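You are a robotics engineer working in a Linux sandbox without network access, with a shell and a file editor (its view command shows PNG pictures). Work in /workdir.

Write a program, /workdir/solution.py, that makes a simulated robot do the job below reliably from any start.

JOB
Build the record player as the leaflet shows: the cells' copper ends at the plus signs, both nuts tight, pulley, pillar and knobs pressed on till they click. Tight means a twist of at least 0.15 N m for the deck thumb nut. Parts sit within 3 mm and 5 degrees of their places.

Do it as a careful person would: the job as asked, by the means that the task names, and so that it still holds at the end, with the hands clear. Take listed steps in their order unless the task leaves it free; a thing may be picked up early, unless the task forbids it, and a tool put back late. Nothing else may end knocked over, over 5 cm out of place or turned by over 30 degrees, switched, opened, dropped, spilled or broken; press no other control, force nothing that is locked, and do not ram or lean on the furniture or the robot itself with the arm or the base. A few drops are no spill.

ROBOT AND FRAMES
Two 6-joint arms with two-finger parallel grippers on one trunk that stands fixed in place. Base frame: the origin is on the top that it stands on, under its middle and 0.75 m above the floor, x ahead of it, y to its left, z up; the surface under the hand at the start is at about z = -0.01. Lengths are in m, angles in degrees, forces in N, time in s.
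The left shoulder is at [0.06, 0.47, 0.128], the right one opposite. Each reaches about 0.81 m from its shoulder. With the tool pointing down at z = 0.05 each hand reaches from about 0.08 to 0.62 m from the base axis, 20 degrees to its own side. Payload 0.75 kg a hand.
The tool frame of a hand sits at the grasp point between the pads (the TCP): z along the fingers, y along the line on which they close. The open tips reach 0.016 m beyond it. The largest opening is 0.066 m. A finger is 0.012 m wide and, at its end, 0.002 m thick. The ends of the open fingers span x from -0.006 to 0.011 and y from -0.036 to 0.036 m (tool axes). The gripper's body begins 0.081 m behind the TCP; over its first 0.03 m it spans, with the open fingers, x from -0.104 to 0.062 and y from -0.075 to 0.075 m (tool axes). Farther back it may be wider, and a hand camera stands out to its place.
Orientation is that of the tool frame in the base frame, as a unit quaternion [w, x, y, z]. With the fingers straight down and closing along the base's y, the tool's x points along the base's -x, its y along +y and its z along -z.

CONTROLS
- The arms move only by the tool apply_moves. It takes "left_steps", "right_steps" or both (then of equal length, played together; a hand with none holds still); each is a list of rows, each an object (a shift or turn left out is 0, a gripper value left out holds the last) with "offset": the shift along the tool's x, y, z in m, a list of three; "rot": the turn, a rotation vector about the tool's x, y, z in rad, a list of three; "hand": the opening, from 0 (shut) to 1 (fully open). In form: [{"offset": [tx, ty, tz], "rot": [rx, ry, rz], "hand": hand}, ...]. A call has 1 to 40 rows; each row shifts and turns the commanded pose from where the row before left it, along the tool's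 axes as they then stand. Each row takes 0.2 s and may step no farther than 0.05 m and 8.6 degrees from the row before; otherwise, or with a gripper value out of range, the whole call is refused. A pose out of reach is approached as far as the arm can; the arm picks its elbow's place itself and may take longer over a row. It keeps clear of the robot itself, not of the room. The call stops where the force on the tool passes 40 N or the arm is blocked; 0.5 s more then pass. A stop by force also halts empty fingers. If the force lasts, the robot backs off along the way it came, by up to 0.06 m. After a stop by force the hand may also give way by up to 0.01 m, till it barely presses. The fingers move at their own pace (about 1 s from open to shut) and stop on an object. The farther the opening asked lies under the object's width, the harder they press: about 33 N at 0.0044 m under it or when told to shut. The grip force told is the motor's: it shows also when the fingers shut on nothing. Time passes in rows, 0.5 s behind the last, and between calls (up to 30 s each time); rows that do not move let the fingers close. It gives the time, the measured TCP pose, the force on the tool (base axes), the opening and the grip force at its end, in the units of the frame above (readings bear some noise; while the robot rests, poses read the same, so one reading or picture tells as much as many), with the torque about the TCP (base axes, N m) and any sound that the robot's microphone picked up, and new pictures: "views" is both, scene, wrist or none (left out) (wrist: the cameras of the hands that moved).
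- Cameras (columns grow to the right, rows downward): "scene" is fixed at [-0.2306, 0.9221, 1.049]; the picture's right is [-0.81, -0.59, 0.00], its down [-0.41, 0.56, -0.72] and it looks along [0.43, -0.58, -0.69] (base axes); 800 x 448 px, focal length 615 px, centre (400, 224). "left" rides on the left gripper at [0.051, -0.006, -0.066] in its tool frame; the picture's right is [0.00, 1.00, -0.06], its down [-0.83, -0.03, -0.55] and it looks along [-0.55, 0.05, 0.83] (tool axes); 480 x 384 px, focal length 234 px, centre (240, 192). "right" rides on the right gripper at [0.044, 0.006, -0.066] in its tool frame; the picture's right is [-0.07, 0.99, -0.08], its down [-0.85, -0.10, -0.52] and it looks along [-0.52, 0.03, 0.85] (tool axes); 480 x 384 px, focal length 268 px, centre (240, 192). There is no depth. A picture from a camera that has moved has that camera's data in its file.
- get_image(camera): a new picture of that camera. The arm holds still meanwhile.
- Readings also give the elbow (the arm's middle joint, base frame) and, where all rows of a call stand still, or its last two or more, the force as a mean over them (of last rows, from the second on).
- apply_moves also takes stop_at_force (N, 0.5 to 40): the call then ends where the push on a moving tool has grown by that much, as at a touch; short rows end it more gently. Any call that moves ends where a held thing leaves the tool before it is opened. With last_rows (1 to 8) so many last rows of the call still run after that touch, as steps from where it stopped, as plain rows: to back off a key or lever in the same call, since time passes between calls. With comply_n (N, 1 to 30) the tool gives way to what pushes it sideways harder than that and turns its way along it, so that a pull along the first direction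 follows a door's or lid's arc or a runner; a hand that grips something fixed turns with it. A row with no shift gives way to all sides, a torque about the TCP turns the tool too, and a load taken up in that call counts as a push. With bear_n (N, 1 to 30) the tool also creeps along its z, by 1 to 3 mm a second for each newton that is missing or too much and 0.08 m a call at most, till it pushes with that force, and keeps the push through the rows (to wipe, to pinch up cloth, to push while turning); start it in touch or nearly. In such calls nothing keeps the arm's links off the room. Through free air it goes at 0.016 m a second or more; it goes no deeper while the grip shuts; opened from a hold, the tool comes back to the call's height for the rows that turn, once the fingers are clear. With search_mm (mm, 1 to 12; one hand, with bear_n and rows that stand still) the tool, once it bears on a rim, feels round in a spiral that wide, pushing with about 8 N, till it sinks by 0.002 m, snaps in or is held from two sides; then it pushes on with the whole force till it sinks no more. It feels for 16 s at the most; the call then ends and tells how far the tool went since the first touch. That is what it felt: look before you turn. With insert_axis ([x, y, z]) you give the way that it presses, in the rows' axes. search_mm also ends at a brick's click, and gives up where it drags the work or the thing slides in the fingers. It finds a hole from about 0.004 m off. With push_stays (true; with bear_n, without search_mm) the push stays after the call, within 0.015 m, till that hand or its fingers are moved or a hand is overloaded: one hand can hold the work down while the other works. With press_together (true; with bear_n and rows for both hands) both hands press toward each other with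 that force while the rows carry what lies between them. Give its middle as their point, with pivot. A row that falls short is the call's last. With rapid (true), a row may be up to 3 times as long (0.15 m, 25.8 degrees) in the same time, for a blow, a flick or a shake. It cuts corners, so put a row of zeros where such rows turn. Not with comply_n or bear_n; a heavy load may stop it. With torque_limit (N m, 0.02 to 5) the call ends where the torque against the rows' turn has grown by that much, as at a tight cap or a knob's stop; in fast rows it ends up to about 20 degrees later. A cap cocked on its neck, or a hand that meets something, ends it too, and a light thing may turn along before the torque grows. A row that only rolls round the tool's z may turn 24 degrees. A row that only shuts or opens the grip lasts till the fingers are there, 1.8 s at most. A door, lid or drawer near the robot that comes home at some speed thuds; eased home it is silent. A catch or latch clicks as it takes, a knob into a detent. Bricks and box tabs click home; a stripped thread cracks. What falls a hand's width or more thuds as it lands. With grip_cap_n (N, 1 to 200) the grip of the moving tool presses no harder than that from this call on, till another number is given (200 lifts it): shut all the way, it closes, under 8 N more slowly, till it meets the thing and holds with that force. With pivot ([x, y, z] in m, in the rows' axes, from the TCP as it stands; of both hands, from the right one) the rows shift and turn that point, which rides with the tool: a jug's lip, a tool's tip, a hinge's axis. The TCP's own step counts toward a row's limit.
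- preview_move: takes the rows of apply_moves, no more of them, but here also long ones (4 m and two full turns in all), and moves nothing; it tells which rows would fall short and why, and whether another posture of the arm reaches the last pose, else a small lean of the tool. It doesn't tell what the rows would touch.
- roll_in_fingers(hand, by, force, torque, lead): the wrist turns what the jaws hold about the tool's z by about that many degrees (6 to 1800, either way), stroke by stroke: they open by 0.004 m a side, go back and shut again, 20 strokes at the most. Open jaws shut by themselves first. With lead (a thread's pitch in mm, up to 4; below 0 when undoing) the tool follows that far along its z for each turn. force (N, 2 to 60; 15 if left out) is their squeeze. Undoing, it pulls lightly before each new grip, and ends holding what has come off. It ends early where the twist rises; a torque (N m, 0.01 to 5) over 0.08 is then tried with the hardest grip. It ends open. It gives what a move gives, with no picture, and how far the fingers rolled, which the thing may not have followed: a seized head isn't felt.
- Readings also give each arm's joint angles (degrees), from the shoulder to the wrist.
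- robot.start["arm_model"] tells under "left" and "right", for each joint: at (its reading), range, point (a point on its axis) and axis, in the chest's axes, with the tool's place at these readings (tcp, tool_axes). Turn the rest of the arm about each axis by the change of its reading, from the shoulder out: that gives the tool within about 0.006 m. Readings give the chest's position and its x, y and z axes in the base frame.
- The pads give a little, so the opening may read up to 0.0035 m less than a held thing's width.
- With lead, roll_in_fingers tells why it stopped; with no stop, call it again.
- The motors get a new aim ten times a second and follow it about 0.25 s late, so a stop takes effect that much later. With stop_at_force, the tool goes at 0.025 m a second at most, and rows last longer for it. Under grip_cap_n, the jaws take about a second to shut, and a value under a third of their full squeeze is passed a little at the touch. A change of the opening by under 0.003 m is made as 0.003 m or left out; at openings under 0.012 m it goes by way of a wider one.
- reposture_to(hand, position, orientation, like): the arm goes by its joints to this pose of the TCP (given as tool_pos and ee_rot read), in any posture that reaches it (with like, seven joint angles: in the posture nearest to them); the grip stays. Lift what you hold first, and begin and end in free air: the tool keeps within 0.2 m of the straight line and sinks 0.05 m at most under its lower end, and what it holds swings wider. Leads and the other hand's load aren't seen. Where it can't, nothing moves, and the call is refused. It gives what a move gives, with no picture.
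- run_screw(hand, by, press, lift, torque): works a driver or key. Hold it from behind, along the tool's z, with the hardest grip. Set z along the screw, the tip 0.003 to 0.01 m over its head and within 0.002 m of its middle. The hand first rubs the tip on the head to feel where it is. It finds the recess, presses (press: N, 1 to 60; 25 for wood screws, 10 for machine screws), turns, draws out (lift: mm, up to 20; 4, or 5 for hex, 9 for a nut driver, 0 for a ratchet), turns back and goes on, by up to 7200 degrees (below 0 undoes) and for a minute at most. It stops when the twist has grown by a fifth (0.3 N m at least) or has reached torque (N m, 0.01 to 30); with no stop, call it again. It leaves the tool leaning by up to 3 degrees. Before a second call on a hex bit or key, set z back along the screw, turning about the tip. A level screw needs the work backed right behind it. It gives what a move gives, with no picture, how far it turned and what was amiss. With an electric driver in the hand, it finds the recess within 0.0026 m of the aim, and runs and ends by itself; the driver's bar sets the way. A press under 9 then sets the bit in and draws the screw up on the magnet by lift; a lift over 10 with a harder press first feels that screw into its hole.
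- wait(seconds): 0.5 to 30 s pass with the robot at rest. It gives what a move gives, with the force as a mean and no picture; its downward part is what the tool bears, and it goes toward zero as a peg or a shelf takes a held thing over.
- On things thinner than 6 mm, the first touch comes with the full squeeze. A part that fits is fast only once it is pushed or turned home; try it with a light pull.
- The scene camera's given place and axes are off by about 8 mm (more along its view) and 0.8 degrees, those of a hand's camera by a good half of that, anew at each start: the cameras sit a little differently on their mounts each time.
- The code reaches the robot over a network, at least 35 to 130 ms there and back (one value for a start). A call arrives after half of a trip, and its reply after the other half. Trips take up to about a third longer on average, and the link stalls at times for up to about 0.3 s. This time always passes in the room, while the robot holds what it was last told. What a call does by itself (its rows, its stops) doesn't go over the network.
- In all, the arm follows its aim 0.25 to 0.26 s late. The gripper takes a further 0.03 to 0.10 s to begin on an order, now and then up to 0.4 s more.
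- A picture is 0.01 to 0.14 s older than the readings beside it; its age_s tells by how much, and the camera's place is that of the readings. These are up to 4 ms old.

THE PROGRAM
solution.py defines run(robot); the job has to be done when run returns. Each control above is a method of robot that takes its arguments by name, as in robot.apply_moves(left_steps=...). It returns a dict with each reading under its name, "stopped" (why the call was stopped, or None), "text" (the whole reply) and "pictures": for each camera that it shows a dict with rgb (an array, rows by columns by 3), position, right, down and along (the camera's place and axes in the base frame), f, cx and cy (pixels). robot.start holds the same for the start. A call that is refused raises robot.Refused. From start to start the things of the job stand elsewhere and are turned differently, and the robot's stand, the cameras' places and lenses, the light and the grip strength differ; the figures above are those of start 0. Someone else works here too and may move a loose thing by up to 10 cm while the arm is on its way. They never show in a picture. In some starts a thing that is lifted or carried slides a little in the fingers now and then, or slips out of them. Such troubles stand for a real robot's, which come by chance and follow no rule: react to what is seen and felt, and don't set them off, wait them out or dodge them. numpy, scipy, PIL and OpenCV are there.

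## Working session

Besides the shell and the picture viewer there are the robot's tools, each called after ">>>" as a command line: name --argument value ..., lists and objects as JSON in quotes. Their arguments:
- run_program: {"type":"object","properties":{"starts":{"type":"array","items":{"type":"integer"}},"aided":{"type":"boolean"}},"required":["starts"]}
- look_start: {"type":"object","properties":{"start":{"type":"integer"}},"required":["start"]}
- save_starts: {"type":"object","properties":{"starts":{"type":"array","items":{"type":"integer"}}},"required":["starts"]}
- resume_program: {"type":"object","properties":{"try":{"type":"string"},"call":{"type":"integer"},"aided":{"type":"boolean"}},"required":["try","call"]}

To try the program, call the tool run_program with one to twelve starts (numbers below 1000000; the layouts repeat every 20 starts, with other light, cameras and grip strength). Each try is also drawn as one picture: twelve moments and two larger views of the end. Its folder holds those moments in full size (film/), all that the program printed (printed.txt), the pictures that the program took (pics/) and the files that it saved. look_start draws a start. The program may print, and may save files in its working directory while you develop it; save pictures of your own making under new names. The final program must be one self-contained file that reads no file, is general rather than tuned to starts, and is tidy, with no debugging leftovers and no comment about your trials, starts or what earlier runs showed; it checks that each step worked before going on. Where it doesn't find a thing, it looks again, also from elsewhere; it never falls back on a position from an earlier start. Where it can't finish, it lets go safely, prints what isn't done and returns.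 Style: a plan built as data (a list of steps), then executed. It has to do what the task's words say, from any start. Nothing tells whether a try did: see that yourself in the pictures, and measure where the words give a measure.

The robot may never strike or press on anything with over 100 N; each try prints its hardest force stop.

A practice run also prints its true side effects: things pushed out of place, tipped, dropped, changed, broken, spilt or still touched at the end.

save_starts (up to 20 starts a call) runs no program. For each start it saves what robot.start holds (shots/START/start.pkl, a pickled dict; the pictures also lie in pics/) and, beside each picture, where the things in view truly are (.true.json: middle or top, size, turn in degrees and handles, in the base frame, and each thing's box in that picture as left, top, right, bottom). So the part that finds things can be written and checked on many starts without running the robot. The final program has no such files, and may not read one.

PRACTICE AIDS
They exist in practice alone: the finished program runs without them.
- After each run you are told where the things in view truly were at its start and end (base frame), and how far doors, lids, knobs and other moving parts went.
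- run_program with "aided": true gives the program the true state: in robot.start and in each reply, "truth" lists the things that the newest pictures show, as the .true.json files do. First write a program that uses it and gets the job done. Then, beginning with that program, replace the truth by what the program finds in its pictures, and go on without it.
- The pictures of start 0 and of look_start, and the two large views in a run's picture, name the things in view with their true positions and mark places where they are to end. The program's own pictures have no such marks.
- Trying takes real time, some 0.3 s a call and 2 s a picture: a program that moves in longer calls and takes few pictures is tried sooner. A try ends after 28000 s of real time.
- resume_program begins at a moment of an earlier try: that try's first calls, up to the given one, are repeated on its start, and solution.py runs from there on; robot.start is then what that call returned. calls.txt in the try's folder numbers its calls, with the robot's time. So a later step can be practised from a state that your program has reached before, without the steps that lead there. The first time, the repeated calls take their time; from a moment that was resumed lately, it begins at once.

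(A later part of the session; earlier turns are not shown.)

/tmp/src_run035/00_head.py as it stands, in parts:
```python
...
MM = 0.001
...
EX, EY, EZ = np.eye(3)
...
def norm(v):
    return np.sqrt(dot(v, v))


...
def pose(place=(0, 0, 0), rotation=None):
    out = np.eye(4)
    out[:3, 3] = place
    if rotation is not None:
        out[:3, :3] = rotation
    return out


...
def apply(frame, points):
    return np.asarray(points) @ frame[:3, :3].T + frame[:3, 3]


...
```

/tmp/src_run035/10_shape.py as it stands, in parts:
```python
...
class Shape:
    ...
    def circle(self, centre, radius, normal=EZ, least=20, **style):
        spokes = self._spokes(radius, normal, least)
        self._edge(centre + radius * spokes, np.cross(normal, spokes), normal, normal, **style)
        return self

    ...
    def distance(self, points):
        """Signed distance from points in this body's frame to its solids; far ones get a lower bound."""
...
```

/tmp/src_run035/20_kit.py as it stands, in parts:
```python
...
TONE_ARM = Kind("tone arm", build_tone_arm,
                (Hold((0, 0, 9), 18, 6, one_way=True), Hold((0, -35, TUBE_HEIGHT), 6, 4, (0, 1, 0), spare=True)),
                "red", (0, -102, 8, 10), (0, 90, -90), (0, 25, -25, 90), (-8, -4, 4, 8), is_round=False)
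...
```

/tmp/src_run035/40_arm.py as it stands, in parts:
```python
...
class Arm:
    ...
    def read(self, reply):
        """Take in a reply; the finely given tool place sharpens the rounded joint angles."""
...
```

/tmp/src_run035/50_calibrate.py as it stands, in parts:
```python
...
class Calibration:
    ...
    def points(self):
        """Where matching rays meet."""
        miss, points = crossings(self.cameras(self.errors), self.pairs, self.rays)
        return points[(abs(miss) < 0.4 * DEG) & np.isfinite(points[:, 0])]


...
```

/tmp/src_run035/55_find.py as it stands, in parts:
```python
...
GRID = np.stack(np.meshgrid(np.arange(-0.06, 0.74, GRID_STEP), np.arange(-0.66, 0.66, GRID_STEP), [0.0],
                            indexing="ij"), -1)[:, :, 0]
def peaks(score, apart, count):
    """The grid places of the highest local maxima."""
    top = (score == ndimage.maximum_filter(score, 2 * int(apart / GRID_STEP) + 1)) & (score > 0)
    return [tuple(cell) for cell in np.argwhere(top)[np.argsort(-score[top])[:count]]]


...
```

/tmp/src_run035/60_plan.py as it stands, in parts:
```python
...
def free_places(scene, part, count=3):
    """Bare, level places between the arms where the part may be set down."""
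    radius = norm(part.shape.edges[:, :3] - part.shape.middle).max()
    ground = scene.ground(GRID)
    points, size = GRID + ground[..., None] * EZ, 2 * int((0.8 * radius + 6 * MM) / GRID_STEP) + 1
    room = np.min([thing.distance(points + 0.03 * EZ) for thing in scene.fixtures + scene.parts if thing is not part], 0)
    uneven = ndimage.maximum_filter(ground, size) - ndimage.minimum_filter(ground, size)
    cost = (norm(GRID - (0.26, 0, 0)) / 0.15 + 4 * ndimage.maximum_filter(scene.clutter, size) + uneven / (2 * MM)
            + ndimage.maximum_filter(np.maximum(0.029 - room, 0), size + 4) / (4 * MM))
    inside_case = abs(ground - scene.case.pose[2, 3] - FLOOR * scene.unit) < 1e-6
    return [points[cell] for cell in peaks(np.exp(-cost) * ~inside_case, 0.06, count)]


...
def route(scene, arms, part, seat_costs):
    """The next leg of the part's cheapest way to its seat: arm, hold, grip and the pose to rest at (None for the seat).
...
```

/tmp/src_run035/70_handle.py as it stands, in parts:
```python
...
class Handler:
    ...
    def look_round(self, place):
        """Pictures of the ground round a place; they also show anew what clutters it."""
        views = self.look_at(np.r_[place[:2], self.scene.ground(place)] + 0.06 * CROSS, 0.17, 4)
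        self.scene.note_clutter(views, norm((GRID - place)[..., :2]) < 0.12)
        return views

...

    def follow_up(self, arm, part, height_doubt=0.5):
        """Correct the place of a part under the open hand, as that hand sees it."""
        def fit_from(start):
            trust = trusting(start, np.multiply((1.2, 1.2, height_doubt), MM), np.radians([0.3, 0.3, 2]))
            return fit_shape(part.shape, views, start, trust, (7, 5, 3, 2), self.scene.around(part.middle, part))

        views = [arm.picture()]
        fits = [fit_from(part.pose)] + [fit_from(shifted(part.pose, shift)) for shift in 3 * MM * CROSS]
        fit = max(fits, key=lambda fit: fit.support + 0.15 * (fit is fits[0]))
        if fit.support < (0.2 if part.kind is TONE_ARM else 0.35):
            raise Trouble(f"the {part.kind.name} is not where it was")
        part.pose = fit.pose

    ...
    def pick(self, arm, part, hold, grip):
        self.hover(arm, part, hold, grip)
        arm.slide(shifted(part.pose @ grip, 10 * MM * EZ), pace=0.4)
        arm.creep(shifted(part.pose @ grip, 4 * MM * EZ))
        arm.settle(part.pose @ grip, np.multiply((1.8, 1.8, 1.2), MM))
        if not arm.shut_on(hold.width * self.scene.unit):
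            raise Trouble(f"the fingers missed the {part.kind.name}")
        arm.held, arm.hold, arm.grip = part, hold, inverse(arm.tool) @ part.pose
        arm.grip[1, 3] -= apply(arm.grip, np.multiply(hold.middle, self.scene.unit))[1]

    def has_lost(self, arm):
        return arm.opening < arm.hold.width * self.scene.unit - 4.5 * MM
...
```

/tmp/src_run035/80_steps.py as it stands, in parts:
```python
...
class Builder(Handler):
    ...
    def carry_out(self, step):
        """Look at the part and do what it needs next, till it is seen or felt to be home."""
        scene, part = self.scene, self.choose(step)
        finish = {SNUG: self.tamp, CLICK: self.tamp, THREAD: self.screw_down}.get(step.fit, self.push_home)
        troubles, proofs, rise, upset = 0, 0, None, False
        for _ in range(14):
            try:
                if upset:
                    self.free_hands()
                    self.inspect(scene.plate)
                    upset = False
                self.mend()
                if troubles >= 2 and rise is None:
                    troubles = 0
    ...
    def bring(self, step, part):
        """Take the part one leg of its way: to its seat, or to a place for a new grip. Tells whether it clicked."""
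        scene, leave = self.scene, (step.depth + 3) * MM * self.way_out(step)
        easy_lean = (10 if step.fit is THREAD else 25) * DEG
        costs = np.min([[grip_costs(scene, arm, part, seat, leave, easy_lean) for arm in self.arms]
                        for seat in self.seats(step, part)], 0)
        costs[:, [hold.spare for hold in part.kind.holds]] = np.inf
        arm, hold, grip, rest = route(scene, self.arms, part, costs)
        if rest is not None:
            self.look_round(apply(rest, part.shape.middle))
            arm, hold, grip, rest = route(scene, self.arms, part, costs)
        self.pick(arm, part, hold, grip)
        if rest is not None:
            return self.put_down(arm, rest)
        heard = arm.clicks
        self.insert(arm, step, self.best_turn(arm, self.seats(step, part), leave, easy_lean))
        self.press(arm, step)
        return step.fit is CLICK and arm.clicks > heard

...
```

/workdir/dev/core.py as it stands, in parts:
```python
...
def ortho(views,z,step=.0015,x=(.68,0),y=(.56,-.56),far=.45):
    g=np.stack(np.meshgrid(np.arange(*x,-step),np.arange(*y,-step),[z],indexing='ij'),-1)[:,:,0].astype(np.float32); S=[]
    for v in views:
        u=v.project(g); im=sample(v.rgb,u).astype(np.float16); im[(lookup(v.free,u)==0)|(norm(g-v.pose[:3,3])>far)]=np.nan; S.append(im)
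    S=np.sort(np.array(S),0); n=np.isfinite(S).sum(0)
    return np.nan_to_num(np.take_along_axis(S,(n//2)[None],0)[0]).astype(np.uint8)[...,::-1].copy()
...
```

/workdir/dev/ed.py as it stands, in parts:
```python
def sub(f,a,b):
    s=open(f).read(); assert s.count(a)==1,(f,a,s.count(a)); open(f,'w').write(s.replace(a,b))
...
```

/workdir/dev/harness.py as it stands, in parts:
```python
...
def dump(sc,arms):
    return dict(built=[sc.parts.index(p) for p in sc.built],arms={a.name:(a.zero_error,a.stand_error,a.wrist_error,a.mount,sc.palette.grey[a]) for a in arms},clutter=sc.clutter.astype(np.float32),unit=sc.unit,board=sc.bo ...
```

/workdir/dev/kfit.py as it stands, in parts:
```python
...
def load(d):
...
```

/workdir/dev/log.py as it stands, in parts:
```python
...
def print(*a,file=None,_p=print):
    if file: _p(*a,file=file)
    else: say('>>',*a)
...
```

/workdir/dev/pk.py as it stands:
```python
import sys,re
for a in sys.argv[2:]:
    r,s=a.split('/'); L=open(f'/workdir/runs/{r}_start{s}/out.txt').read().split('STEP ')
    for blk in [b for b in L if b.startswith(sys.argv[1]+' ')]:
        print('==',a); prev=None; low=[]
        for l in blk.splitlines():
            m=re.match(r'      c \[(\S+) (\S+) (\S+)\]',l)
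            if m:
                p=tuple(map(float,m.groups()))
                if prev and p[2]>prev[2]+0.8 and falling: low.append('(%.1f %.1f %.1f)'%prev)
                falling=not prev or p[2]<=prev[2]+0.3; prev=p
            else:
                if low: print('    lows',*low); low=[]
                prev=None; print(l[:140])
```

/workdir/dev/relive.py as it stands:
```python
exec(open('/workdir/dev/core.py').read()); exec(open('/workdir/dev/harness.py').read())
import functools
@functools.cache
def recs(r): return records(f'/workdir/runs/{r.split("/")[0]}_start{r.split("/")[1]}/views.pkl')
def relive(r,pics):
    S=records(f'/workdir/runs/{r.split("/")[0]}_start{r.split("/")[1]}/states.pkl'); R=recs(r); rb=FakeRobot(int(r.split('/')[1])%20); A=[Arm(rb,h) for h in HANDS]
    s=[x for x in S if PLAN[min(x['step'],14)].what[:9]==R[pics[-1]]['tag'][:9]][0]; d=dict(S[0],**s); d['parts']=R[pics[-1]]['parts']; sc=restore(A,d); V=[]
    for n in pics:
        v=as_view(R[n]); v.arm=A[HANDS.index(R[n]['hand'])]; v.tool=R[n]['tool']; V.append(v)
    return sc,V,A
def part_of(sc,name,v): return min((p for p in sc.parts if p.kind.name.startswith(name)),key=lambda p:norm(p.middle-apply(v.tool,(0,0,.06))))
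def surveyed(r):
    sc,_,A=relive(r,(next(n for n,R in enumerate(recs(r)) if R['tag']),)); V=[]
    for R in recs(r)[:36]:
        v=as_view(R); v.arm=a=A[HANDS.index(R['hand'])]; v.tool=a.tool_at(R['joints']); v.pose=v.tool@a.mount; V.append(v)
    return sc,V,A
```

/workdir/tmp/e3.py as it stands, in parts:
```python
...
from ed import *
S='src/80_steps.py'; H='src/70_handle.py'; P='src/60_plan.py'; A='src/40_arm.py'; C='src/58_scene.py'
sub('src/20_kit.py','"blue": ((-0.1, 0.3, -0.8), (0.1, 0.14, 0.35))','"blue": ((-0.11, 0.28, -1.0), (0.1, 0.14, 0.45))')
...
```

```bash
cd /workdir; python3 dev/brief.py 035; for d in runs/035_start8*; do echo $d; grep -h '>>' $d/out.txt | grep -v Done: ; done; ls runs/035_start86; tail -5 runs/035_start86/out.txt
```

```text
[80] 5:nut 0.29 mv0 t0#78,!the nut is not where it was,FAIL nut 0.00#83,seek True [44.9 42.9 1.0]#87,T.05,T.05,T.26,T.27 | 6:T.03,T.02,T.28,T.30 | 7:pill 0.36 mv0 t90#133,pickr46,noclick | 8:noclick | 10:knob 0.36 mv0 t0#154 | 11:pickl37 | 12:put | 13:put,!the left hand has no free way,put,put,put,!the left hand has no free way,put,seek arm True [0.3 -0.1 -0.4]#211,put,!the left hand has no free way,put,put,!the left hand has no free way,put,seek arm True [-6.9 1.1 0.1]#235,put,!the left hand has no free way,put,put,!the left hand has no free way,put,seek arm True [-0.1 0.1 -0.2]#259,put,!the left hand has no free way,put | 13:END 1528 t 3059.7 cpu 412
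[81] 0:the held thing left the tool,!stopped in row 5 (right hand): the held thing left the tool; the comma,spea 0.71 mv10 t0#42,pickr0 | 5:T.06,T.03,T.25,T.27 | 6:T.03,T.03,T.26,T.27 | 8:noclick | 9:p3 | 10:pickr37 | 12:the held thing left the tool,!stopped in row 5 (right hand): the held thing left the tool; the comma,pickr14 | 14:put,the held thing left the tool,!stopped in row 7 (right hand): the held thing left the tool; the comma,FAIL counterweight 0.00#191,seek True [10.4 43.0 -0.9]#195,pickr0 | 13:END 1272 t 2023.0 cpu 250
[82] 1:moto 0.37 mv0 t0#44 | 3:cell 0.75 mv1 t74#61 | 5:T.03,T.04,T.26,T.26 | 6:T.05,T.05,T.26,T.26 | 7:pill 0.29 mv0 t90#120,pickr47 | 8:p4 | 13:END 1187 t 1860.7 cpu 212
[83] 5:p3,T.06,T.06,T.26,T.34 | 6:p3,T.03,T.29,T.31 | 14:pickl45 | 13:END 1051 t 1726.2 cpu 224
[84] 5:T.03,T.03,T.29,T.27 | 6:p3,T.04,T.07,T.08,T.25,T.27 | 11:FAIL idler 0.01#143,seek True [70.3 48.5 0.0]#147 | 13:END 1232 t 1802.4 cpu 196
[85] 5:T.06,T.04,T.27,T.28 | 6:T.05,T.06,T.06,T.09,T.28 | 8:p4 | 13:END 1228 t 1809.4 cpu 197
[87] 0:pickr15 | 5:the held thing left the tool,!stopped in row 10 (right hand): the held thing left the tool; the comm,FAIL nut 0.00#86,seek True [28.4 -57.6 8.9]#90,pickr0,T.04,T.05,T.28,T.27 | 6:the held thing left the tool,!stopped in row 6 (left hand): the held thing left the tool; the comman,FAIL nut 0.00#123,seek True [20.5 -52.9 -0.7]#127,pickl0,T.06,T.03,T.07,T.05,T.25,T.28 | 10:noclick | 12:pickr37,plat 0.37 mv1 t0#183 | 14:the held thing left the tool,!stopped in row 6 (right hand): the held thing left the tool; the comma,FAIL counterweight 0.02#197,seek True [29.1 26.0 10.5]#201,pickr29 | 13:END 1338 t 2089.0 cpu 215
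[88] 5:T.07,T.07,T.26,T.26 | 6:T.02,T.03,T.04,T.05,T.30,T.29 | 12:FAIL platter 0.06#151,seek True [-25.2 44.8 -0.0]#155 | 13:END 1212 t 1900.3 cpu 213
[89] 1:moto 0.32 mv1 t0#49 | 5:T.05,T.04,T.07,T.06,T.26,T.28 | 6:T.05,T.23,T.25 | 8:p3 | 13:END 1176 t 1816.0 cpu 212
runs/035_start80
>> first nut tight: the nut is not where it was; looking again
>> tone arm on the pillar and in its rest: the left hand has no free way; looking again
>> tone arm on the pillar and in its rest: the left hand has no free way; looking again
>> tone arm on the pillar and in its rest: the left hand has no free way; looking again
>> tone arm on the pillar and in its rest: the left hand has no free way; looking again
>> tone arm on the pillar and in its rest: the left hand has no free way; looking again
>> tone arm on the pillar and in its rest: the left hand has no free way; looking again
>> tone arm on the pillar and in its rest: the left hand has no free way; looking again
runs/035_start81
>> speaker in its ring: stopped in row 5 (right hand): the held thing left the tool; the commanded pose is now the measured one; looking again
>> platter on its boss: stopped in row 5 (right hand): the held thing left the tool; the commanded pose is now the measured one; looking again
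>> counterweight on the tone arm: stopped in row 7 (right hand): the held thing left the tool; the commanded pose is now the measured one; looking again
runs/035_start82
runs/035_start83
runs/035_start84
runs/035_start85
runs/035_start87
>> first nut tight: stopped in row 10 (right hand): the held thing left the tool; the commanded pose is now the measured one; looking again
>> second nut tight: stopped in row 6 (left hand): the held thing left the tool; the commanded pose is now the measured one; looking again
>> counterweight on the tone arm: stopped in row 6 (right hand): the held thing left the tool; the commanded pose is now the measured one; looking again
runs/035_start88
runs/035_start89ls: cannot access 'runs/035_start86': No such file or directory
tail: cannot open 'runs/035_start86/out.txt' for reading: No such file or directory
```

```bash
cd /workdir && python3 dev/pk.py 13 035/80 | grep -v lows | cut -c1-110 | head -120
```

```text
== 035/80
13 tone arm on the pillar and in its rest call 1121 t 1848.4 real 3558
  measure tone arm  0.47 moved [0.2 -0.8 -0.1] tilt 90 pic 181
    follow [0.1 -0.5 -0.1] 0.35 pic 186
  picked left lean 20 off [0.3 -0.1 -0.6] w 5.3/5.8 32N
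  put down at [98.1 -178.0 -6.6] tilt 25
>> tone arm on the pillar and in its rest: the left hand has no free way; looking again
  put down at [133.6 136.1 -2.6] tilt 90
    grip moved [0.1 -0.2 -0.3] [-0.0 0.5 -0.3] pic 187
  measure deck  0.66 moved [-0.1 0.7 0.3] tilt 0 pic 189
  measure tone arm  0.48 moved [0.3 0.3 -0.2] tilt 90 pic 191
    follow [0.1 -0.6 0.4] 0.40 pic 196
  picked left lean 22 off [1.1 -0.0 -0.7] w 5.3/5.8 32N
  put down at [26.3 191.4 -6.6] tilt 25
    grip moved [-0.1 -0.1 0.1] [0.0 0.1 0.2] pic 197
  measure tone arm  0.63 moved [1.6 0.3 -2.5] tilt 0 pic 199
    follow [0.2 -0.1 0.3] 0.60 pic 204
  picked left lean 14 off [-0.9 -0.0 -0.7] w 16.3/17.4 33N
  put down at [117.7 -117.6 -10.3] tilt 0
>> tone arm on the pillar and in its rest: the left hand has no free way; looking again
  put down at [32.6 189.9 -10.9] tilt 0
    grip moved [-0.0 0.1 -0.2] [0.0 -0.1 0.0] pic 205
  measure deck  0.65 moved [0.3 -0.2 0.1] tilt 0 pic 207
  find_again tone arm True moved [0.3 -0.1 -0.4] pic 211
  measure tone arm  0.64 moved [0.2 -0.2 0.2] tilt 0 pic 213
    follow [0.1 0.1 0.1] 0.41 pic 218
  picked left lean 14 off [0.1 0.1 1.3] w 16.3/17.4 32N
  put down at [105.7 -129.6 -10.3] tilt 0
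>> tone arm on the pillar and in its rest: the left hand has no free way; looking again
  put down at [35.4 188.9 -10.9] tilt 0
    grip moved [0.4 0.1 -0.1] [0.1 0.1 0.4] pic 219
  measure deck  0.66 moved [-0.3 0.2 -0.0] tilt 0 pic 221
  measure tone arm  0.63 moved [0.6 -0.4 -0.6] tilt 0 pic 223
    follow [0.7 -0.0 -0.0] 0.27 pic 228
  picked left lean 8 off [0.9 -0.0 -1.2] w 16.1/17.4 32N
  put down at [105.7 -120.6 -10.3] tilt 0
>> tone arm on the pillar and in its rest: the left hand has no free way; looking again
  put down at [37.0 187.7 -11.1] tilt 0
    grip moved [0.3 -0.1 0.0] [-0.1 -0.1 0.5] pic 229
  measure deck  0.57 moved [0.1 -0.7 -0.5] tilt 0 pic 231
  find_again tone arm True moved [-6.9 1.1 0.1] pic 235
  measure tone arm  0.64 moved [0.4 -0.2 0.4] tilt 0 pic 237
    follow [0.2 -0.3 -0.0] 0.29 pic 242
  picked left lean 8 off [-0.2 -0.0 0.1] w 16.3/17.4 32N
  put down at [90.7 -120.6 -10.3] tilt 0
>> tone arm on the pillar and in its rest: the left hand has no free way; looking again
  put down at [37.3 186.1 -11.1] tilt 0
    grip moved [0.1 -0.0 0.0] [-0.1 0.7 0.5] pic 243
  measure deck  0.65 moved [0.0 0.5 0.4] tilt 0 pic 245
  measure tone arm  0.58 moved [-0.4 0.6 -0.0] tilt 0 pic 247
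    follow [0.3 -0.5 0.1] 0.30 pic 252
  picked left lean 8 off [0.6 -0.0 -0.8] w 16.3/17.4 32N
  put down at [117.7 -117.6 -10.3] tilt 0
>> tone arm on the pillar and in its rest: the left hand has no free way; looking again
  put down at [38.0 186.6 -11.0] tilt 0
    grip moved [0.1 -0.0 0.0] [-0.1 1.7 0.1] pic 253
  measure deck  0.65 moved [-0.2 0.1 0.3] tilt 0 pic 255
  find_again tone arm True moved [-0.1 0.1 -0.2] pic 259
  measure tone arm  0.63 moved [0.2 -0.1 0.3] tilt 0 pic 261
    follow [0.2 0.3 0.1] 0.36 pic 266
  picked left lean 14 off [0.7 -0.0 -0.1] w 16.3/17.4 32N
  put down at [105.7 -120.6 -10.3] tilt 0
>> tone arm on the pillar and in its rest: the left hand has no free way; looking again
  put down at [38.3 188.6 -10.9] tilt 0
    grip moved [-0.1 0.1 0.1] [0.1 0.1 0.1] pic 267
  measure deck  0.65 moved [0.4 -0.1 -0.0] tilt 0 pic 269
  measure tone arm  0.59 moved [0.0 0.0 -0.3] tilt 0 pic 271
    follow [-1.0 -0.3 -0.4] 0.11 pic 272
  picked left lean 29 off [0.5 -0.0 -0.9] w 15.4/17.4 32N
    grip moved [-0.3 0.2 0.1] [-0.5 -0.3 -1.1] pic 273
    sight deck 0.83 [-0.2 -0.4 -1.1]
    grip moved [-0.4 -0.1 0.1] [-0.4 1.2 -0.4] pic 274
    sight deck 0.57 [-0.4 -0.3 0.4]
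  IN pecks 1 at [0.2 -0.1 -5.5] lean 31
  bore 7.0  went 8.9 left 3.1 F 7
    sight deck 0.79 [0.1 0.2 0.2]
  measure tone arm  0.63 moved [-0.7 -0.1 1.0] tilt 1 pic 276
  rise -0.1
  truth tone arm [108.3 15.5 76.3] tilt 0 yaw -90.0 case [0.435, 0.077] -90.0
>> Done: tone arm on the pillar and in its rest
== 035/80
13 tone arm on the pillar and in its rest call 1519 t 3027.6 real 4947
    sight deck 0.78 [-0.0 0.1 0.5]
  measure tone arm  0.60 moved [-0.7 -0.8 0.1] tilt 0 pic 283
  rise -0.2
  truth tone arm [108.3 15.5 76.3] tilt 0 yaw -89.0 case [0.435, 0.077] -90.0
    sight deck 0.82 [0.1 -0.0 -0.2]
  measure counterweight  0.73 moved [0.2 0.5 0.8] tilt 90 pic 285
  rise 0.5
  truth counterweight [107.3 78.4 75.3] tilt 5 yaw -89.0 case [0.435, 0.077] -90.0
>> Done: counterweight on the tone arm
END 1528 t 3059.7 cpu 412
```

```bash
cd /workdir && cat dev/t_route.py; cat > tmp/t.py <<'E'
exec(open('/workdir/dev/relive.py').read())
r='035/80'
sc,V,A=relive(r,(200,201,202,203)); part=next(p for p in sc.parts if p.kind is TONE_ARM)
print([p[:2]/MM for p in free_places(sc,part)])
def pic(sc):
    im=cv2.applyColorMap(np.uint8(np.clip(sc.clutter*400,0,255)),cv2.COLORMAP_VIRIDIS)
    for p in free_places(sc,part): cv2.circle(im,(int((p[1]+.66)/.003),int((p[0]+.06)/.003)),22,(0,0,255),1)
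    return cv2.resize(im[::-1,::-1],None,fx=2,fy=2)
a=pic(sc)
sc0,V0,_=surveyed(r)
b=ortho(V0,sc.board.pose[2,3],.0015,(.741,-.06),(.66,-.66))
cv2.imwrite('tmp/a.png',np.vstack([a,b[:,:a.shape[1]]]))
E
python3 tmp/t.py
```

```text
exec(open('/workdir/dev/core.py').read()); exec(open('/workdir/dev/harness.py').read())
class Dry(Builder):
    def pick(s,arm,part,hold,grip):
        arm.held,arm.grip,arm.opening=part,inverse(grip),hold.width*s.scene.unit-.0015; s.s+='%s%d'%(arm.name[0],angle((part.pose@grip)[:3,2],-EZ)/DEG+.5)
    def to(s,arm,w): s.s+='>%d'%(angle((w@inverse(arm.grip))[:3,2],-EZ)/DEG+.5); arm.held.pose=w; arm.held=None
    def put_down(s,arm,w): s.to(arm,s.best_turn(arm,[w],.012*EZ))
    def insert(s,arm,step,w): s.to(arm,w)
    def press(s,*a): s.ok=True
for st in map(int,sys.argv[1:]):
    rb=FakeRobot(st); b=Dry.__new__(Dry); b.arms=A=[Arm(rb,h) for h in HANDS]; sc=b.scene=restore(A,pickle.load(open(f'/workdir/tmp/scene{st}.pkl','rb'))); o=[]; t0=time.time()
    for step in PLAN:
        if not [p for p in sc.parts if p.kind is step.kind and p not in sc.built]: continue
        part=b.choose(step); b.s=''
        try:
            for k in range(4):
                b.ok=False; b.bring(step,part)
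                if b.ok: break
            if step.fit is THREAD: a,h,g=b.grip_in_place(part,4); b.s+='(%s%d)'%(a.name[0],angle((part.pose@g)[:3,2],-EZ)/DEG+.5)
        except Trouble as e: b.s+='!!'+str(e)+str(part.pose[:3,2:].T)
        for a in A: a.held=None
        part.pose=b.seats(step,part)[0]; sc.built.append(part)
        if b.s[1:]!='0>0': o.append(step.kind.name[:3]+':'+b.s)
    print(st,'%ds'%(time.time()-t0),*o)
[array([  90., -150.]), array([ 21., 186.]), array([ 369., -438.])]
```

View /workdir/tmp/a.png

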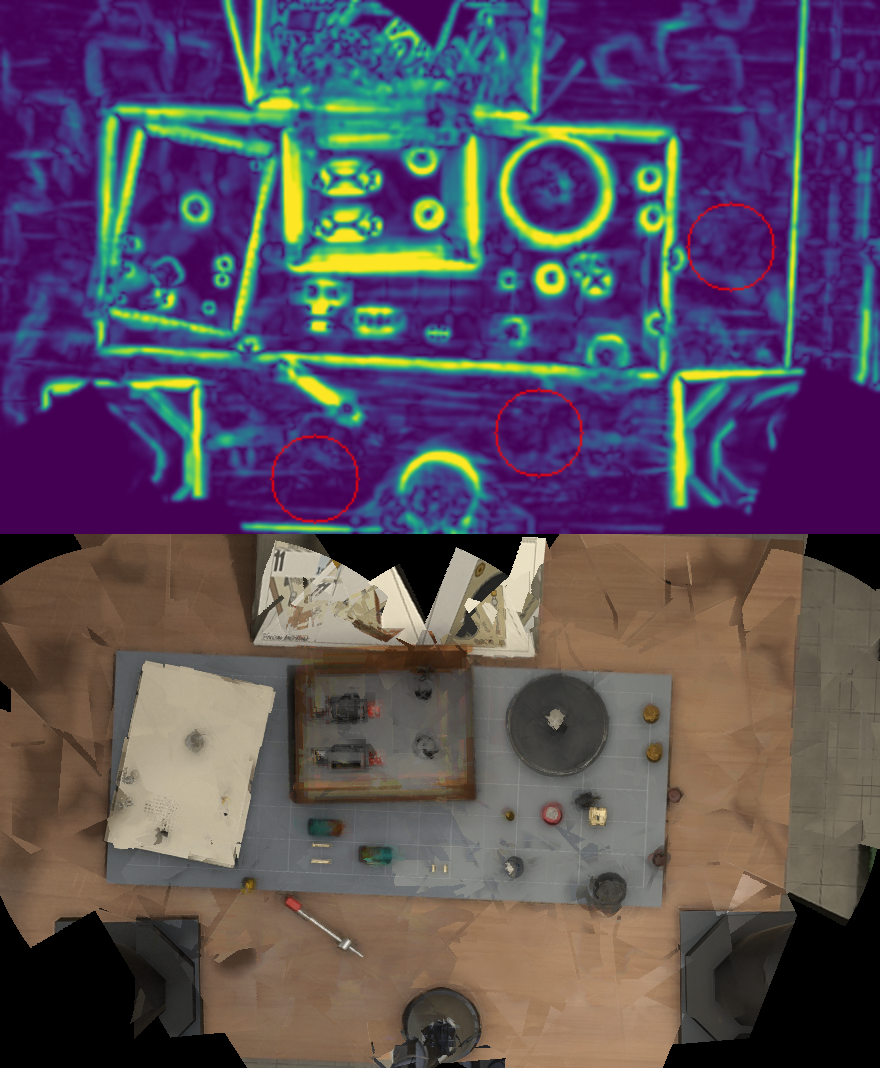

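```bash
cd /workdir && cat > tmp/e.py <<'E'
exec(open('/workdir/dev/ed.py').read())
import pickle
for s,r in ((0,'035_start80'),(4,'035_start84'),(9,'035_start89'),(18,'033_start78')):
    d=pickle.load(open(f'/workdir/runs/{r}/states.pkl','rb')); pickle.dump(d,open(f'/workdir/tmp/scene{s}.pkl','wb'))
f='src/80_steps.py'
sub(f,'''        arm, hold, grip, rest = route(scene, self.arms, part, costs)
        if rest is not None:
            self.look_round(apply(rest, part.shape.middle))
            arm, hold, grip, rest = route(scene, self.arms, part, costs)
''','''        arm, hold, grip, rest = self.next_leg(part, costs)
''')
f='src/70_handle.py'
sub(f,'''    def follow_up(self''','''    def next_leg(self, part, seat_costs):
        """Plan the part's route; a place to set it down is looked at first, and the plan made anew."""
        looked = []
        while True:
            *leg, rest = route(self.scene, self.arms, part, seat_costs)
            if rest is None or any(norm(apply(rest, part.shape.middle) - place) < 0.06 for place in looked):
                return *leg, rest
            looked.append(apply(rest, part.shape.middle))
            self.look_round(looked[-1])

    def follow_up(self''')
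sub(f,'''        arm.grip[1, 3] -= apply(arm.grip, np.multiply(hold.middle, self.scene.unit))[1]
''','''        arm.grip[1, 3] -= apply(arm.grip, np.multiply(hold.middle, self.scene.unit))[1]
        self.scene.clutter[part.distance(GRID + part.middle * EZ) < 18 * MM] = 0
''')
f='src/60_plan.py'
sub(f,'''    return [points[cell] for cell in peaks(np.exp(-cost) * ~inside_case, 0.06, count)]''','''    return [points[cell] for cell in peaks(np.exp(-cost) * ~inside_case * (GRID[..., 0] > 0.15), 0.06, count)]''')
sub(f,'Bare, level places between the arms where','Bare, level places ahead of the trunk where')
f='dev/t_route.py'
sub(f,'''        arm.held,arm.grip,arm.opening=''','''        s.scene.clutter[part.distance(GRID + part.middle * EZ) < 18 * MM] = 0
        arm.held,arm.grip,arm.opening=''')
sub(f,'''    def press(s''','''    def look_round(s,p): s.s+='@%d,%d '%tuple(p[:2]*100)
    def press(s''')
E
python3 tmp/e.py; grep -n "def distance" -A16 src/10_shape.py; (OMP_NUM_THREADS=1 python3 dev/t_route.py 0 1 2 3 4 5 6 7 8 9 > tmp/o1.txt 2>&1 &) ; OMP_NUM_THREADS=1 python3 dev/t_route.py 10 11 12 13 14 15 16 17 18 19; sleep 20; cat tmp/o1.txt
```

```text
175:    def distance(self, points):
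176-        """Signed distance from points in this body's frame to its solids; far ones get a lower bound."""
177-        radius = max(norm(centre) + norm(half) for centre, _, half, _ in self.solids)
178-        distance = norm(points) - radius
179-        near = distance < 0.06
180-        nearest, points = np.inf, points[near]
181-        for centre, axes, half, is_round in self.solids:
182-            local = abs((points - centre) @ axes)
183-            gap = np.c_[norm(local[:, :2]), local[:, 2]] - half[1:] if is_round else local - half
184-            nearest = np.minimum(nearest, norm(np.maximum(gap, 0)) + np.minimum(gap.max(-1), 0))
185-        distance[near] = nearest
186-        return distance
10 50s mot:r14>14 cel:l4>4 dec:l8>8 nut:r0>0(r0) nut:@24,-3 r0>0l4>4(l0) pil:r8>8 pul:r14>14 kno:@24,-3 r4>4l45>45 kno:r4>4 idl:r21>21 pla:r21>21 ton:r8>9 cou:r14>18
11 45s mot:r14>14 cel:l4>4 nut:r0>0(r0) nut:@21,2 r0>0l0>0(l0) pil:r8>8 pul:r14>14 kno:r4>4 kno:r8>8 idl:r21>21 pla:r29>29 ton:r8>9 cou:@22,2 l10>0r8>14
12 34s mot:r8>8 cel:l8>8 dec:l8>8 nut:r0>0(r0) nut:@21,2 r0>0l4>4(l0) pil:r4>4 pul:r8>8 kno:r4>4 kno:r37>53 idl:r14>14 pla:r20>21 ton:r0>1 cou:r8>9
13 33s mot:r8>8 cel:l4>4 dec:l8>8 nut:r0>0(r0) nut:@24,1 r0>0l0>0(l0) pil:r4>4 pul:r14>14 kno:r4>4 idl:r14>14 pla:r14>14 ton:r16>22 cou:r8>9
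14 31s nut:r0>0(r0) nut:@28,2 r0>0l0>0(l0) kno:r8>8 idl:r4>4 pla:r14>14 ton:r0>1 cou:r8>7
15 36s mot:r14>14 cel:l14>14 dec:l14>14 nut:r0>0(r0) nut:@26,0 r0>0l8>8(l8) pil:r38>53 pul:r14>14 kno:r29>29 idl:r21>21 pla:r21>21 ton:r8>9 cou:r14>15
16 64s spe:r4>4 mot:r4>4 cel:l8>8 dec:l8>8 nut:r0>0(r0) nut:@19,2 r0>0l8>8(l4) pil:@18,-6 r4>8r45>45 pul:r8>8 kno:@18,-5 r14>14r0>0 idl:r14>14 pla:r21>21 ton:r4>5 cou:r4>5
17 29s mot:r14>14 cel:l8>8 cel:l12>8 dec:l14>14 nut:r0>0(r0) nut:@20,5 r0>0l4>4(l0) pil:r8>8 pul:r14>14 kno:r8>8 idl:r14>14 pla:r21>21 ton:r4>5 cou:r14>15
18 90s spe:@15,-7 r29>29l8>8 mot:r14>14 cel:r15>4 cel:@15,-7 l0>0r21>21 dec:l45>45 nut:@24,3 r0>0l4>4(l4) nut:r0>0(r0) pil:r21>21 pul:r14>14 kno:@25,-4 r4>4r45>45 kno:@16,-5 r8>8l14>14 idl:r8>8 pla:r14>14 ton:l8>9 cou:@24,2 l0>0l0>1
19 48s spe:r8>8 mot:r14>14 cel:l8>8 dec:l8>8 nut:r0>0(r0) nut:@21,1 r0>0l8>8(l4) pil:r37>53 pul:r14>14 kno:r4>4 idl:r21>21 pla:r29>29 ton:r14>15 cou:@28,0 l0>0r8>14
0 94s spe:r14>14 mot:l21>21 cel:l4>4 nut:r0>0(r0) nut:@15,3 r0>0l0>0(l0) pil:r45>45 pul:l21>21 kno:r14>14 kno:r8>8 idl:l37>37 pla:r37>37 ton:@35,34 l20>45@37,-15 l34>29r29>30 cou:l29>36
1 72s dec:l4>4 nut:r0>0(r0) nut:@18,0 r0>0l0>0(l0) kno:r8>8 kno:r37>37 idl:r4>4 pla:r14>14 ton:r21>20 cou:@20,0 l0>0r0>1
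2 45s spe:r4>4 mot:r14>14 cel:l8>8 cel:l12>4 dec:l14>14 nut:r0>0(r0) nut:@22,-3 r0>0l8>8(l4) pil:@23,-20 r23>21r45>45 pul:r14>14 kno:r4>4 idl:r21>21 pla:r21>21 ton:r4>5 cou:r8>14
3 53s mot:r14>14 nut:r0>0(r0) nut:@20,3 r4>4l0>0(l0) pil:r8>8 pul:r14>14 kno:r4>4 kno:r4>4 idl:r21>21 pla:r21>21 ton:r8>9 cou:@24,19 l0>0r45>46
4 26s spe:r8>8 mot:r14>14 cel:l8>8 dec:l14>14 nut:r0>0(r0) nut:@25,1 r0>0l8>8(l4) pil:r4>4 pul:r14>14 idl:r14>14 pla:r21>21 ton:r21>22 cou:r4>11
5 26s mot:r14>14 cel:l8>8 cel:l4>4 dec:l21>21 nut:r0>0(r0) nut:@24,0 r0>0l8>8(l4) pil:r4>4 pul:r14>14 kno:r4>4 idl:r14>14 pla:r21>21 ton:r4>5 cou:r14>15
6 29s spe:r4>4 mot:r14>14 cel:l14>14 cel:l4>4 dec:l21>21 nut:r0>0(r0) nut:@24,12 r3>37l4>4(l0) pil:r4>4 pul:r14>14 kno:r4>4 kno:r4>4 idl:r14>14 pla:r14>14 ton:r4>5 cou:r14>15
7 30s spe:r14>14 mot:r29>29 nut:r0>0(r0) nut:@16,2 r0>0l0>0(l0) pil:r21>21 pul:r29>29 kno:r8>8 kno:r4>4 idl:r29>29 pla:r37>37 ton:r21>22 cou:r29>32
8 31s mot:r4>4 cel:l8>8 dec:l21>21 nut:r0>0(r0) nut:@21,0 r0>0l4>4(l0) pul:r8>8 kno:r4>4 kno:r4>4 idl:r8>8 pla:r12>14 ton:r0>1 cou:r8>9
9 32s spe:r21>21 cel:l8>8 cel:l10>0 dec:l4>4 nut:r0>0(r0) nut:@18,-8 r0>0l8>8(l4) pil:r4>4 kno:r21>21 idl:r4>4 pla:r14>14 ton:r4>5 cou:r0>1
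```

```bash
cd /workdir && sed -i 's/        for _ in range(14):/        for _ in range(20):/' src/80_steps.py && python3 dev/pk.py 10 035/87; python3 dev/pk.py 7 035/80 | tail -9;  python3 dev/pk.py 8 035/80 035/81 | grep -v 'sight\|grip'; grep -c 'heard: snap' runs/035*/out.txt; grep -h 'heard' runs/035*/out.txt | sort | uniq -c
```

```text
== 035/87
10 second knob pressed on call 1114 t 1658.4 real 3321
  measure knob  0.62 moved [-0.6 -0.2 0.2] tilt 0 pic 163
    follow [0.3 -0.4 0.3] 0.22 pic 164
  picked right lean 4 off [0.2 -0.1 -0.4] w 19.4/20.5 31N
    grip moved [-0.4 -0.2 -0.0] [-0.1 -0.0 0.0] pic 165
    sight deck 0.75 [-0.0 0.4 -0.0]
    grip moved [-0.0 -0.1 0.0] [-0.1 -0.2 0.0] pic 166
    sight deck 0.75 [-0.0 0.1 0.1]
  IN pecks 1 at [-0.1 0.1 -7.6] lean 4
  bore 30.0  went 5.4 left -0.7 F 18
    sight deck 0.85 [-0.1 -0.1 -0.1]
  measure knob  0.44 moved [-0.1 0.2 4.7] tilt 0 pic 168
  rise 0.1
  truth knob [35.9 -79.0 62.3] tilt 0 yaw -130.0 case [0.43, 0.058] -78.0
  truth knob [75.3 -79.6 63.3] tilt 0 yaw -140.0 case [0.43, 0.058] -78.0
    follow [-0.1 0.8 0.0] 0.35 pic 169
   TEXT heard: snap
  bore 37.0 click went 3.3 left 4.3 F 26
>> Done: second knob pressed on
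  bore 30.0  went 1.7 left 5.4 F 32
    sight deck 0.82 [0.8 -0.2 -0.2]
  measure pillar  0.61 moved [2.0 1.3 -1.7] tilt 0 pic 138
  rise -0.3
  truth pillar [108.3 55.7 62.9] tilt 0 yaw -68.0 case [0.435, 0.077] -90.0
    follow [0.4 -0.7 0.3] 0.71 pic 139
   TEXT heard: snap
  bore 37.0 click went 1.3 left 5.0 F 18
>> Done: pillar pressed in
== 035/80
8 pulley pressed on call 895 t 1452.0 real 2848
  measure pulley  0.77 moved [0.1 0.3 0.4] tilt 0 pic 141
    follow [-0.5 -0.1 -0.1] 0.21 pic 142
  picked left lean 21 off [0.3 0.0 0.5] w 12.2/13.6 32N
  IN pecks 1 at [0.9 -1.2 -5.0] lean 21
  bore 30.0  went 7.3 left 0.5 F 25
  measure pulley  0.73 moved [1.8 -0.8 4.5] tilt 0 pic 146
  rise 0.9
  truth pulley [59.8 66.0 62.9] tilt 0 yaw -73.0 case [0.435, 0.077] -90.0
    follow [-0.4 0.2 0.3] 0.22 pic 147
   TEXT heard: snap
  bore 37.0 click went 4.2 left 4.1 F 24
>> Done: pulley pressed on
== 035/81
8 pulley pressed on call 917 t 1377.0 real 2974
  measure pulley  0.79 moved [-0.2 -0.4 0.6] tilt 0 pic 134
    follow [0.3 0.1 0.1] 0.23 pic 135
  picked right lean 0 off [0.7 0.0 -1.1] w 11.5/13.3 26N
  IN pecks 1 at [-1.0 -1.8 -5.9] lean 0
  bore 30.0  went 6.5 left 0.2 F 28
  measure pulley  0.80 moved [0.3 0.6 5.6] tilt 0 pic 139
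  rise 1.7
  truth pulley [62.0 66.6 63.0] tilt 0 yaw 112.0 case [0.359, -0.002] -101.0
    follow [-0.1 -0.2 0.1] 0.27 pic 140
   TEXT heard: snap
  bore 37.0 click went 5.2 left 5.1 F 18
>> Done: pulley pressed on
runs/035_start80/out.txt:4
runs/035_start81/out.txt:4
runs/035_start82/out.txt:4
runs/035_start83/out.txt:4
runs/035_start84/out.txt:4
runs/035_start85/out.txt:4
runs/035_start87/out.txt:4
runs/035_start88/out.txt:4
runs/035_start89/out.txt:4
     36    TEXT heard: snap
```

```bash
cd /workdir && cat src/00_head.py src/50_calibrate.py; awk 'length>120{print FILENAME": "FNR": "length}' src/*.py
```

```text
"""Build the record player kit with two soft arms and their hand cameras."""
import copy
import itertools
from contextlib import suppress
from dataclasses import dataclass
from functools import lru_cache

import cv2
import numpy as np
from scipy import ndimage
from scipy.linalg import block_diag
from scipy.spatial.transform import Rotation

MM = 0.001
DEG = np.pi / 180
EX, EY, EZ = np.eye(3)
HANDS = ("left", "right")


# ---------------------------------------------------------------------------
# Poses (4 x 4 matrices) and twists (shift, then rotation vector)
# ---------------------------------------------------------------------------

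def dot(a, b):
    return np.einsum("...i,...i->...", a, b)


def norm(v):
    return np.sqrt(dot(v, v))


def unit(v):
    v = np.asarray(v, float)
    return v / np.maximum(norm(v), 1e-12)[..., None]


def angle(a, b):
    return np.arccos(np.clip(dot(unit(a), unit(b)), -1, 1))


def wrap(a):
    return (a + np.pi) % (2 * np.pi) - np.pi


def heading(v):
    return np.arctan2(v[1], v[0])


def turn(rotvec):
    return cv2.Rodrigues(np.array(rotvec, float))[0]


def rotvec(rotation):
    return Rotation.from_matrix(rotation).as_rotvec()


def swing(a, b):
    """The smallest rotation that takes direction a to direction b."""
    axis = np.cross(a, b)
    if norm(axis) < 1e-9:
        axis = np.cross(a, EX if abs(unit(a)[0]) < 0.9 else EY)
    return turn(unit(axis) * angle(a, b))


def pose(place=(0, 0, 0), rotation=None):
    out = np.eye(4)
    out[:3, 3] = place
    if rotation is not None:
        out[:3, :3] = rotation
    return out


def inverse(frame):
    return pose(-frame[:3, 3] @ frame[:3, :3], frame[:3, :3].T)


def apply(frame, points):
    return np.asarray(points) @ frame[:3, :3].T + frame[:3, 3]


def shifted(frame, shift):
    return pose(frame[:3, 3] + shift, frame[:3, :3])


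def turned(frame, rotation, about):
    return pose(about + rotation @ (frame[:3, 3] - about), rotation @ frame[:3, :3])


def from_twist(twist):
    return pose(twist[:3], turn(twist[3:6]))


def to_twist(frame):
    return np.r_[frame[:3, 3], rotvec(frame[:3, :3])]
# ---------------------------------------------------------------------------
# Calibration: where the cameras sit, and how far the joints' readings are off
# ---------------------------------------------------------------------------

def finger_edges(opening):
    """The edges of both fingers that their camera sees, in the tool frame."""
    shape = Shape(spacing=1.5)
    for side in (1, -1):
        for start, end, weight in FINGER_LINES:
            ends = (np.array([start, end]) + opening / 2 / MM * EY) * (1, side, 1)
            shape.line(*ends, -side * EY, -side * EY, crease=weight)
    return shape


def calibrate_mount(arm, views):
    """Place the camera against the fingers, which alone stay sharp in the mean of its pictures."""
    mean = View(np.mean([view.rgb for view in views], 0).round(), views[0].focal, views[0].centre + 0.5, arm.mount)
    fingers, trust = finger_edges(views[0].opening), trusting(np.eye(4), 3.5 * MM, 0.45 * DEG)
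    shifts = np.multiply(list(itertools.product(range(-3, 4), repeat=3)), (3.5 * MM, 3.5 * MM, 7 * MM))
    best = max((fit_shape(fingers, [mean], pose(arm.mount[:3, :3] @ shift), trust, (12, 8, 5, 3, 2, 1.5),
                          expected=np.eye(4)) for shift in shifts), key=lambda fit: fit.support)
    if best.support < 0.4:
        raise Trouble(f"the {arm.name} camera does not show the fingers")
    arm.mount = inverse(best.pose) @ arm.mount


def match_features(views):
    """Pairs of picture points that look alike: the two views' numbers and the rays in their cameras' axes."""
    sift, found, pairs, rays = cv2.SIFT_create(900, contrastThreshold=0.015), [], [], []
    for view in views:
        grey = cv2.cvtColor(view.rgb, cv2.COLOR_RGB2GRAY)
        points, looks = sift.detectAndCompute(grey, cv2.erode(view.free, np.ones((9, 9))))
        pixels = np.reshape([point.pt for point in points], (-1, 2)) - 0.25
        looks = np.sqrt(looks / looks.sum(1, keepdims=True)) if points else None
        found.append((view.rays(pixels) @ view.pose[:3, :3], looks))
    for (i, (rays_i, looks_i)), (j, (rays_j, looks_j)) in itertools.combinations(enumerate(found), 2):
        if min(len(rays_i), len(rays_j)) < 8:
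            continue
        unlike = 1 - looks_i @ looks_j.T
        own, other = np.arange(len(unlike)), unlike.argmin(1)
        keep, nearest = unlike.argmin(0)[other] == own, unlike[own, other]
        unlike[own, other] = 1
        keep &= nearest < 0.6 * unlike.min(1)
        if keep.sum() >= 8:
            chosen = np.flatnonzero(keep)[np.argsort(nearest[keep])[:80]]
            pairs += [(i, j)] * len(chosen)
            rays += list(np.stack([rays_i[chosen], rays_j[other[chosen]]], 1))
    return np.array(pairs), np.array(rays)


def crossings(cameras, pairs, rays):
    """For pairs of rays: the angle by which they miss each other, and where they come nearest."""
    first, second = np.einsum("nkij,nkj->kni", cameras[pairs, :3, :3], rays)
    base = cameras[pairs[:, 1], :3, 3] - cameras[pairs[:, 0], :3, 3]
    normal, beside_first, beside_second = np.cross(first, second), np.cross(base, first), np.cross(base, second)
    miss = dot(base, normal) / np.hypot(norm(beside_first), norm(beside_second))
    depth = dot(beside_second, normal) / np.maximum(dot(normal, normal), 1e-12)
    depth = np.where((depth > 0) & (norm(normal) > 0.2), depth, np.nan)
    return miss, cameras[pairs[:, 0], :3, 3] + depth[:, None] * first


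def edge_sightings(views, things, reach):
    """The things' edges as found in the views: view, thing, point on it, normal of the plane of sight, weight."""
    rows = []
    for number, view in enumerate(views):
        for index, thing in enumerate(things):
            others = [other for other in things if other is not thing]
            _, points, normals, weight = visible_outline(view, thing.shape, thing.pose, others, reach)
            if len(points) < 4:
                continue
            pixels = view.project(apply(thing.pose, points))
            offset, clear = find_edges(view, pixels, normals, reach)
            pixels += offset[:, None] * normals
            planes = unit(np.cross(view.rays(pixels), view.rays(pixels + normals[:, ::-1] * (1, -1))))
            rows.append((np.full(len(points), number), np.full(len(points), index), points,
                         planes @ view.pose[:3, :3], weight * clear * 60 / (30 + weight.sum())))
    return [np.concatenate(column) for column in zip(*rows)]


class Calibration:
    """Finds the errors of each arm's joint zeros, stand and wrist at which all pictures agree."""

    def __init__(self, arms, views):
        self.arms = arms
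        self.views = [view for arm in arms for view in views if view.arm is arm]
        self.readings = [np.array([view.joints for view in views if view.arm is arm]) for arm in arms]
        self.prior = np.diag(np.tile(ERROR_SPREAD, 2) ** -2)
        for arm in arms:
            calibrate_mount(arm, [view for view in views if view.arm is arm])
        self.adopt(np.zeros(36))
        self.pairs, self.rays = match_features(self.views)

    def adopt(self, errors):
        self.errors = errors
        self.cameras(errors)
        for view in self.views:
            view.place()

    def cameras(self, errors):
        """Give the arms these errors; returns where that puts the camera of each view."""
        for arm, (zero, stand, wrist) in zip(self.arms, errors[:36].reshape(2, 3, 6)):
            arm.zero_error, arm.stand_error, arm.wrist_error = zero, from_twist(stand), from_twist(wrist)
        return np.concatenate([arm.tool_at(readings) @ arm.mount for arm, readings in zip(self.arms, self.readings)])

    @staticmethod
    def solve(misses, weights, values, prior, widths):
        """Robust least squares; misses beyond each of the widths in turn count less and less."""
        for width in widths:
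            miss = misses(values)
            slopes = np.transpose([(misses(values + 1e-6 * step) - miss) / 1e-6 for step in np.eye(len(values))])
            share = 0.2 * weights / (width ** 2 * (1 + (miss / width) ** 2) ** 1.5)
            values = values - np.linalg.solve(slopes.T @ (slopes * share[:, None]) + prior,
                                              slopes.T @ (share * miss) + prior @ values)
        return values

    def on_features(self):
        self.adopt(self.solve(lambda errors: crossings(self.cameras(errors), self.pairs, self.rays)[0], 1.0,
                              self.errors, self.prior, np.r_[np.geomspace(4, 0.15, 14), 0.15, 0.15] * DEG))

    def on_things(self, things, reach):
        """Refine on the edges of level things, whose poses follow; returns by what share they look too small."""
        number, index, points, planes, weights = edge_sightings(self.views, things, reach)
        level = [pose(thing.pose[:3, 3], turn(heading(thing.pose[:3, 0]) * EZ)) for thing in things]

        def placed(values):
            return np.array([where @ from_twist(twist) for where, twist in zip(level, values[36:-1].reshape(-1, 6))])

        def misses(values):
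            cameras, frames = self.cameras(values), placed(values)[index]
            sight = np.einsum("nij,nj->ni", frames[:, :3, :3], points * (1 + values[-1])) + frames[:, :3, 3]
            off_plane = np.einsum("ni,nij,nj->n", unit(sight - cameras[number, :3, 3]), cameras[number, :3, :3], planes)
            return np.r_[crossings(cameras, self.pairs, self.rays)[0], off_plane]

        values = np.r_[self.errors, np.ravel([to_twist(inverse(a) @ b.pose) for a, b in zip(level, things)]), 0]
        upright = trusting(np.eye(4), 0.1, (0.03 * DEG, 0.03 * DEG, 1))
        values = self.solve(misses, np.r_[np.full(len(self.pairs), 0.5), weights], values,
                            block_diag(self.prior, *[upright] * len(things), 100), np.array([0.1, 0.06]) * reach * DEG)
        self.adopt(values[:36])
        for thing, where in zip(things, placed(values)):
            thing.pose = where
        return values[-1]

    def points(self):
        """Where matching rays meet."""
        miss, points = crossings(self.cameras(self.errors), self.pairs, self.rays)
        return points[(abs(miss) < 0.4 * DEG) & np.isfinite(points[:, 0])]


ERROR_SPREAD = np.r_[np.radians([1.0, 1, 1, 2, 2, 4]), np.repeat([1.5 * MM, 0.2 * DEG, 1.2 * MM, 0.6 * DEG], 3)]
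FINGER_LINES = (((-1.48, 0, 15.85), (8.78, 0, 15.85), 1), ((-1.48, 0, 15.85), (-9.6, 0, -35), 1),
                ((8.78, 0.7, 15.85), (17.7, 11.7, -20), 1), ((12.35, 0, 1.5), (17.7, 0, -20), 0.3),
                ((4.72, 0, -5.28), (0.24, 0, -30), 0.5), ((4.72, 0, -5.28), (13.2, 0, -35), 1))
src/20_kit.py: 27: 124
src/55_find.py: 73: 124
src/58_scene.py: 94: 121
src/60_plan.py: 5: 121
src/60_plan.py: 105: 121
```

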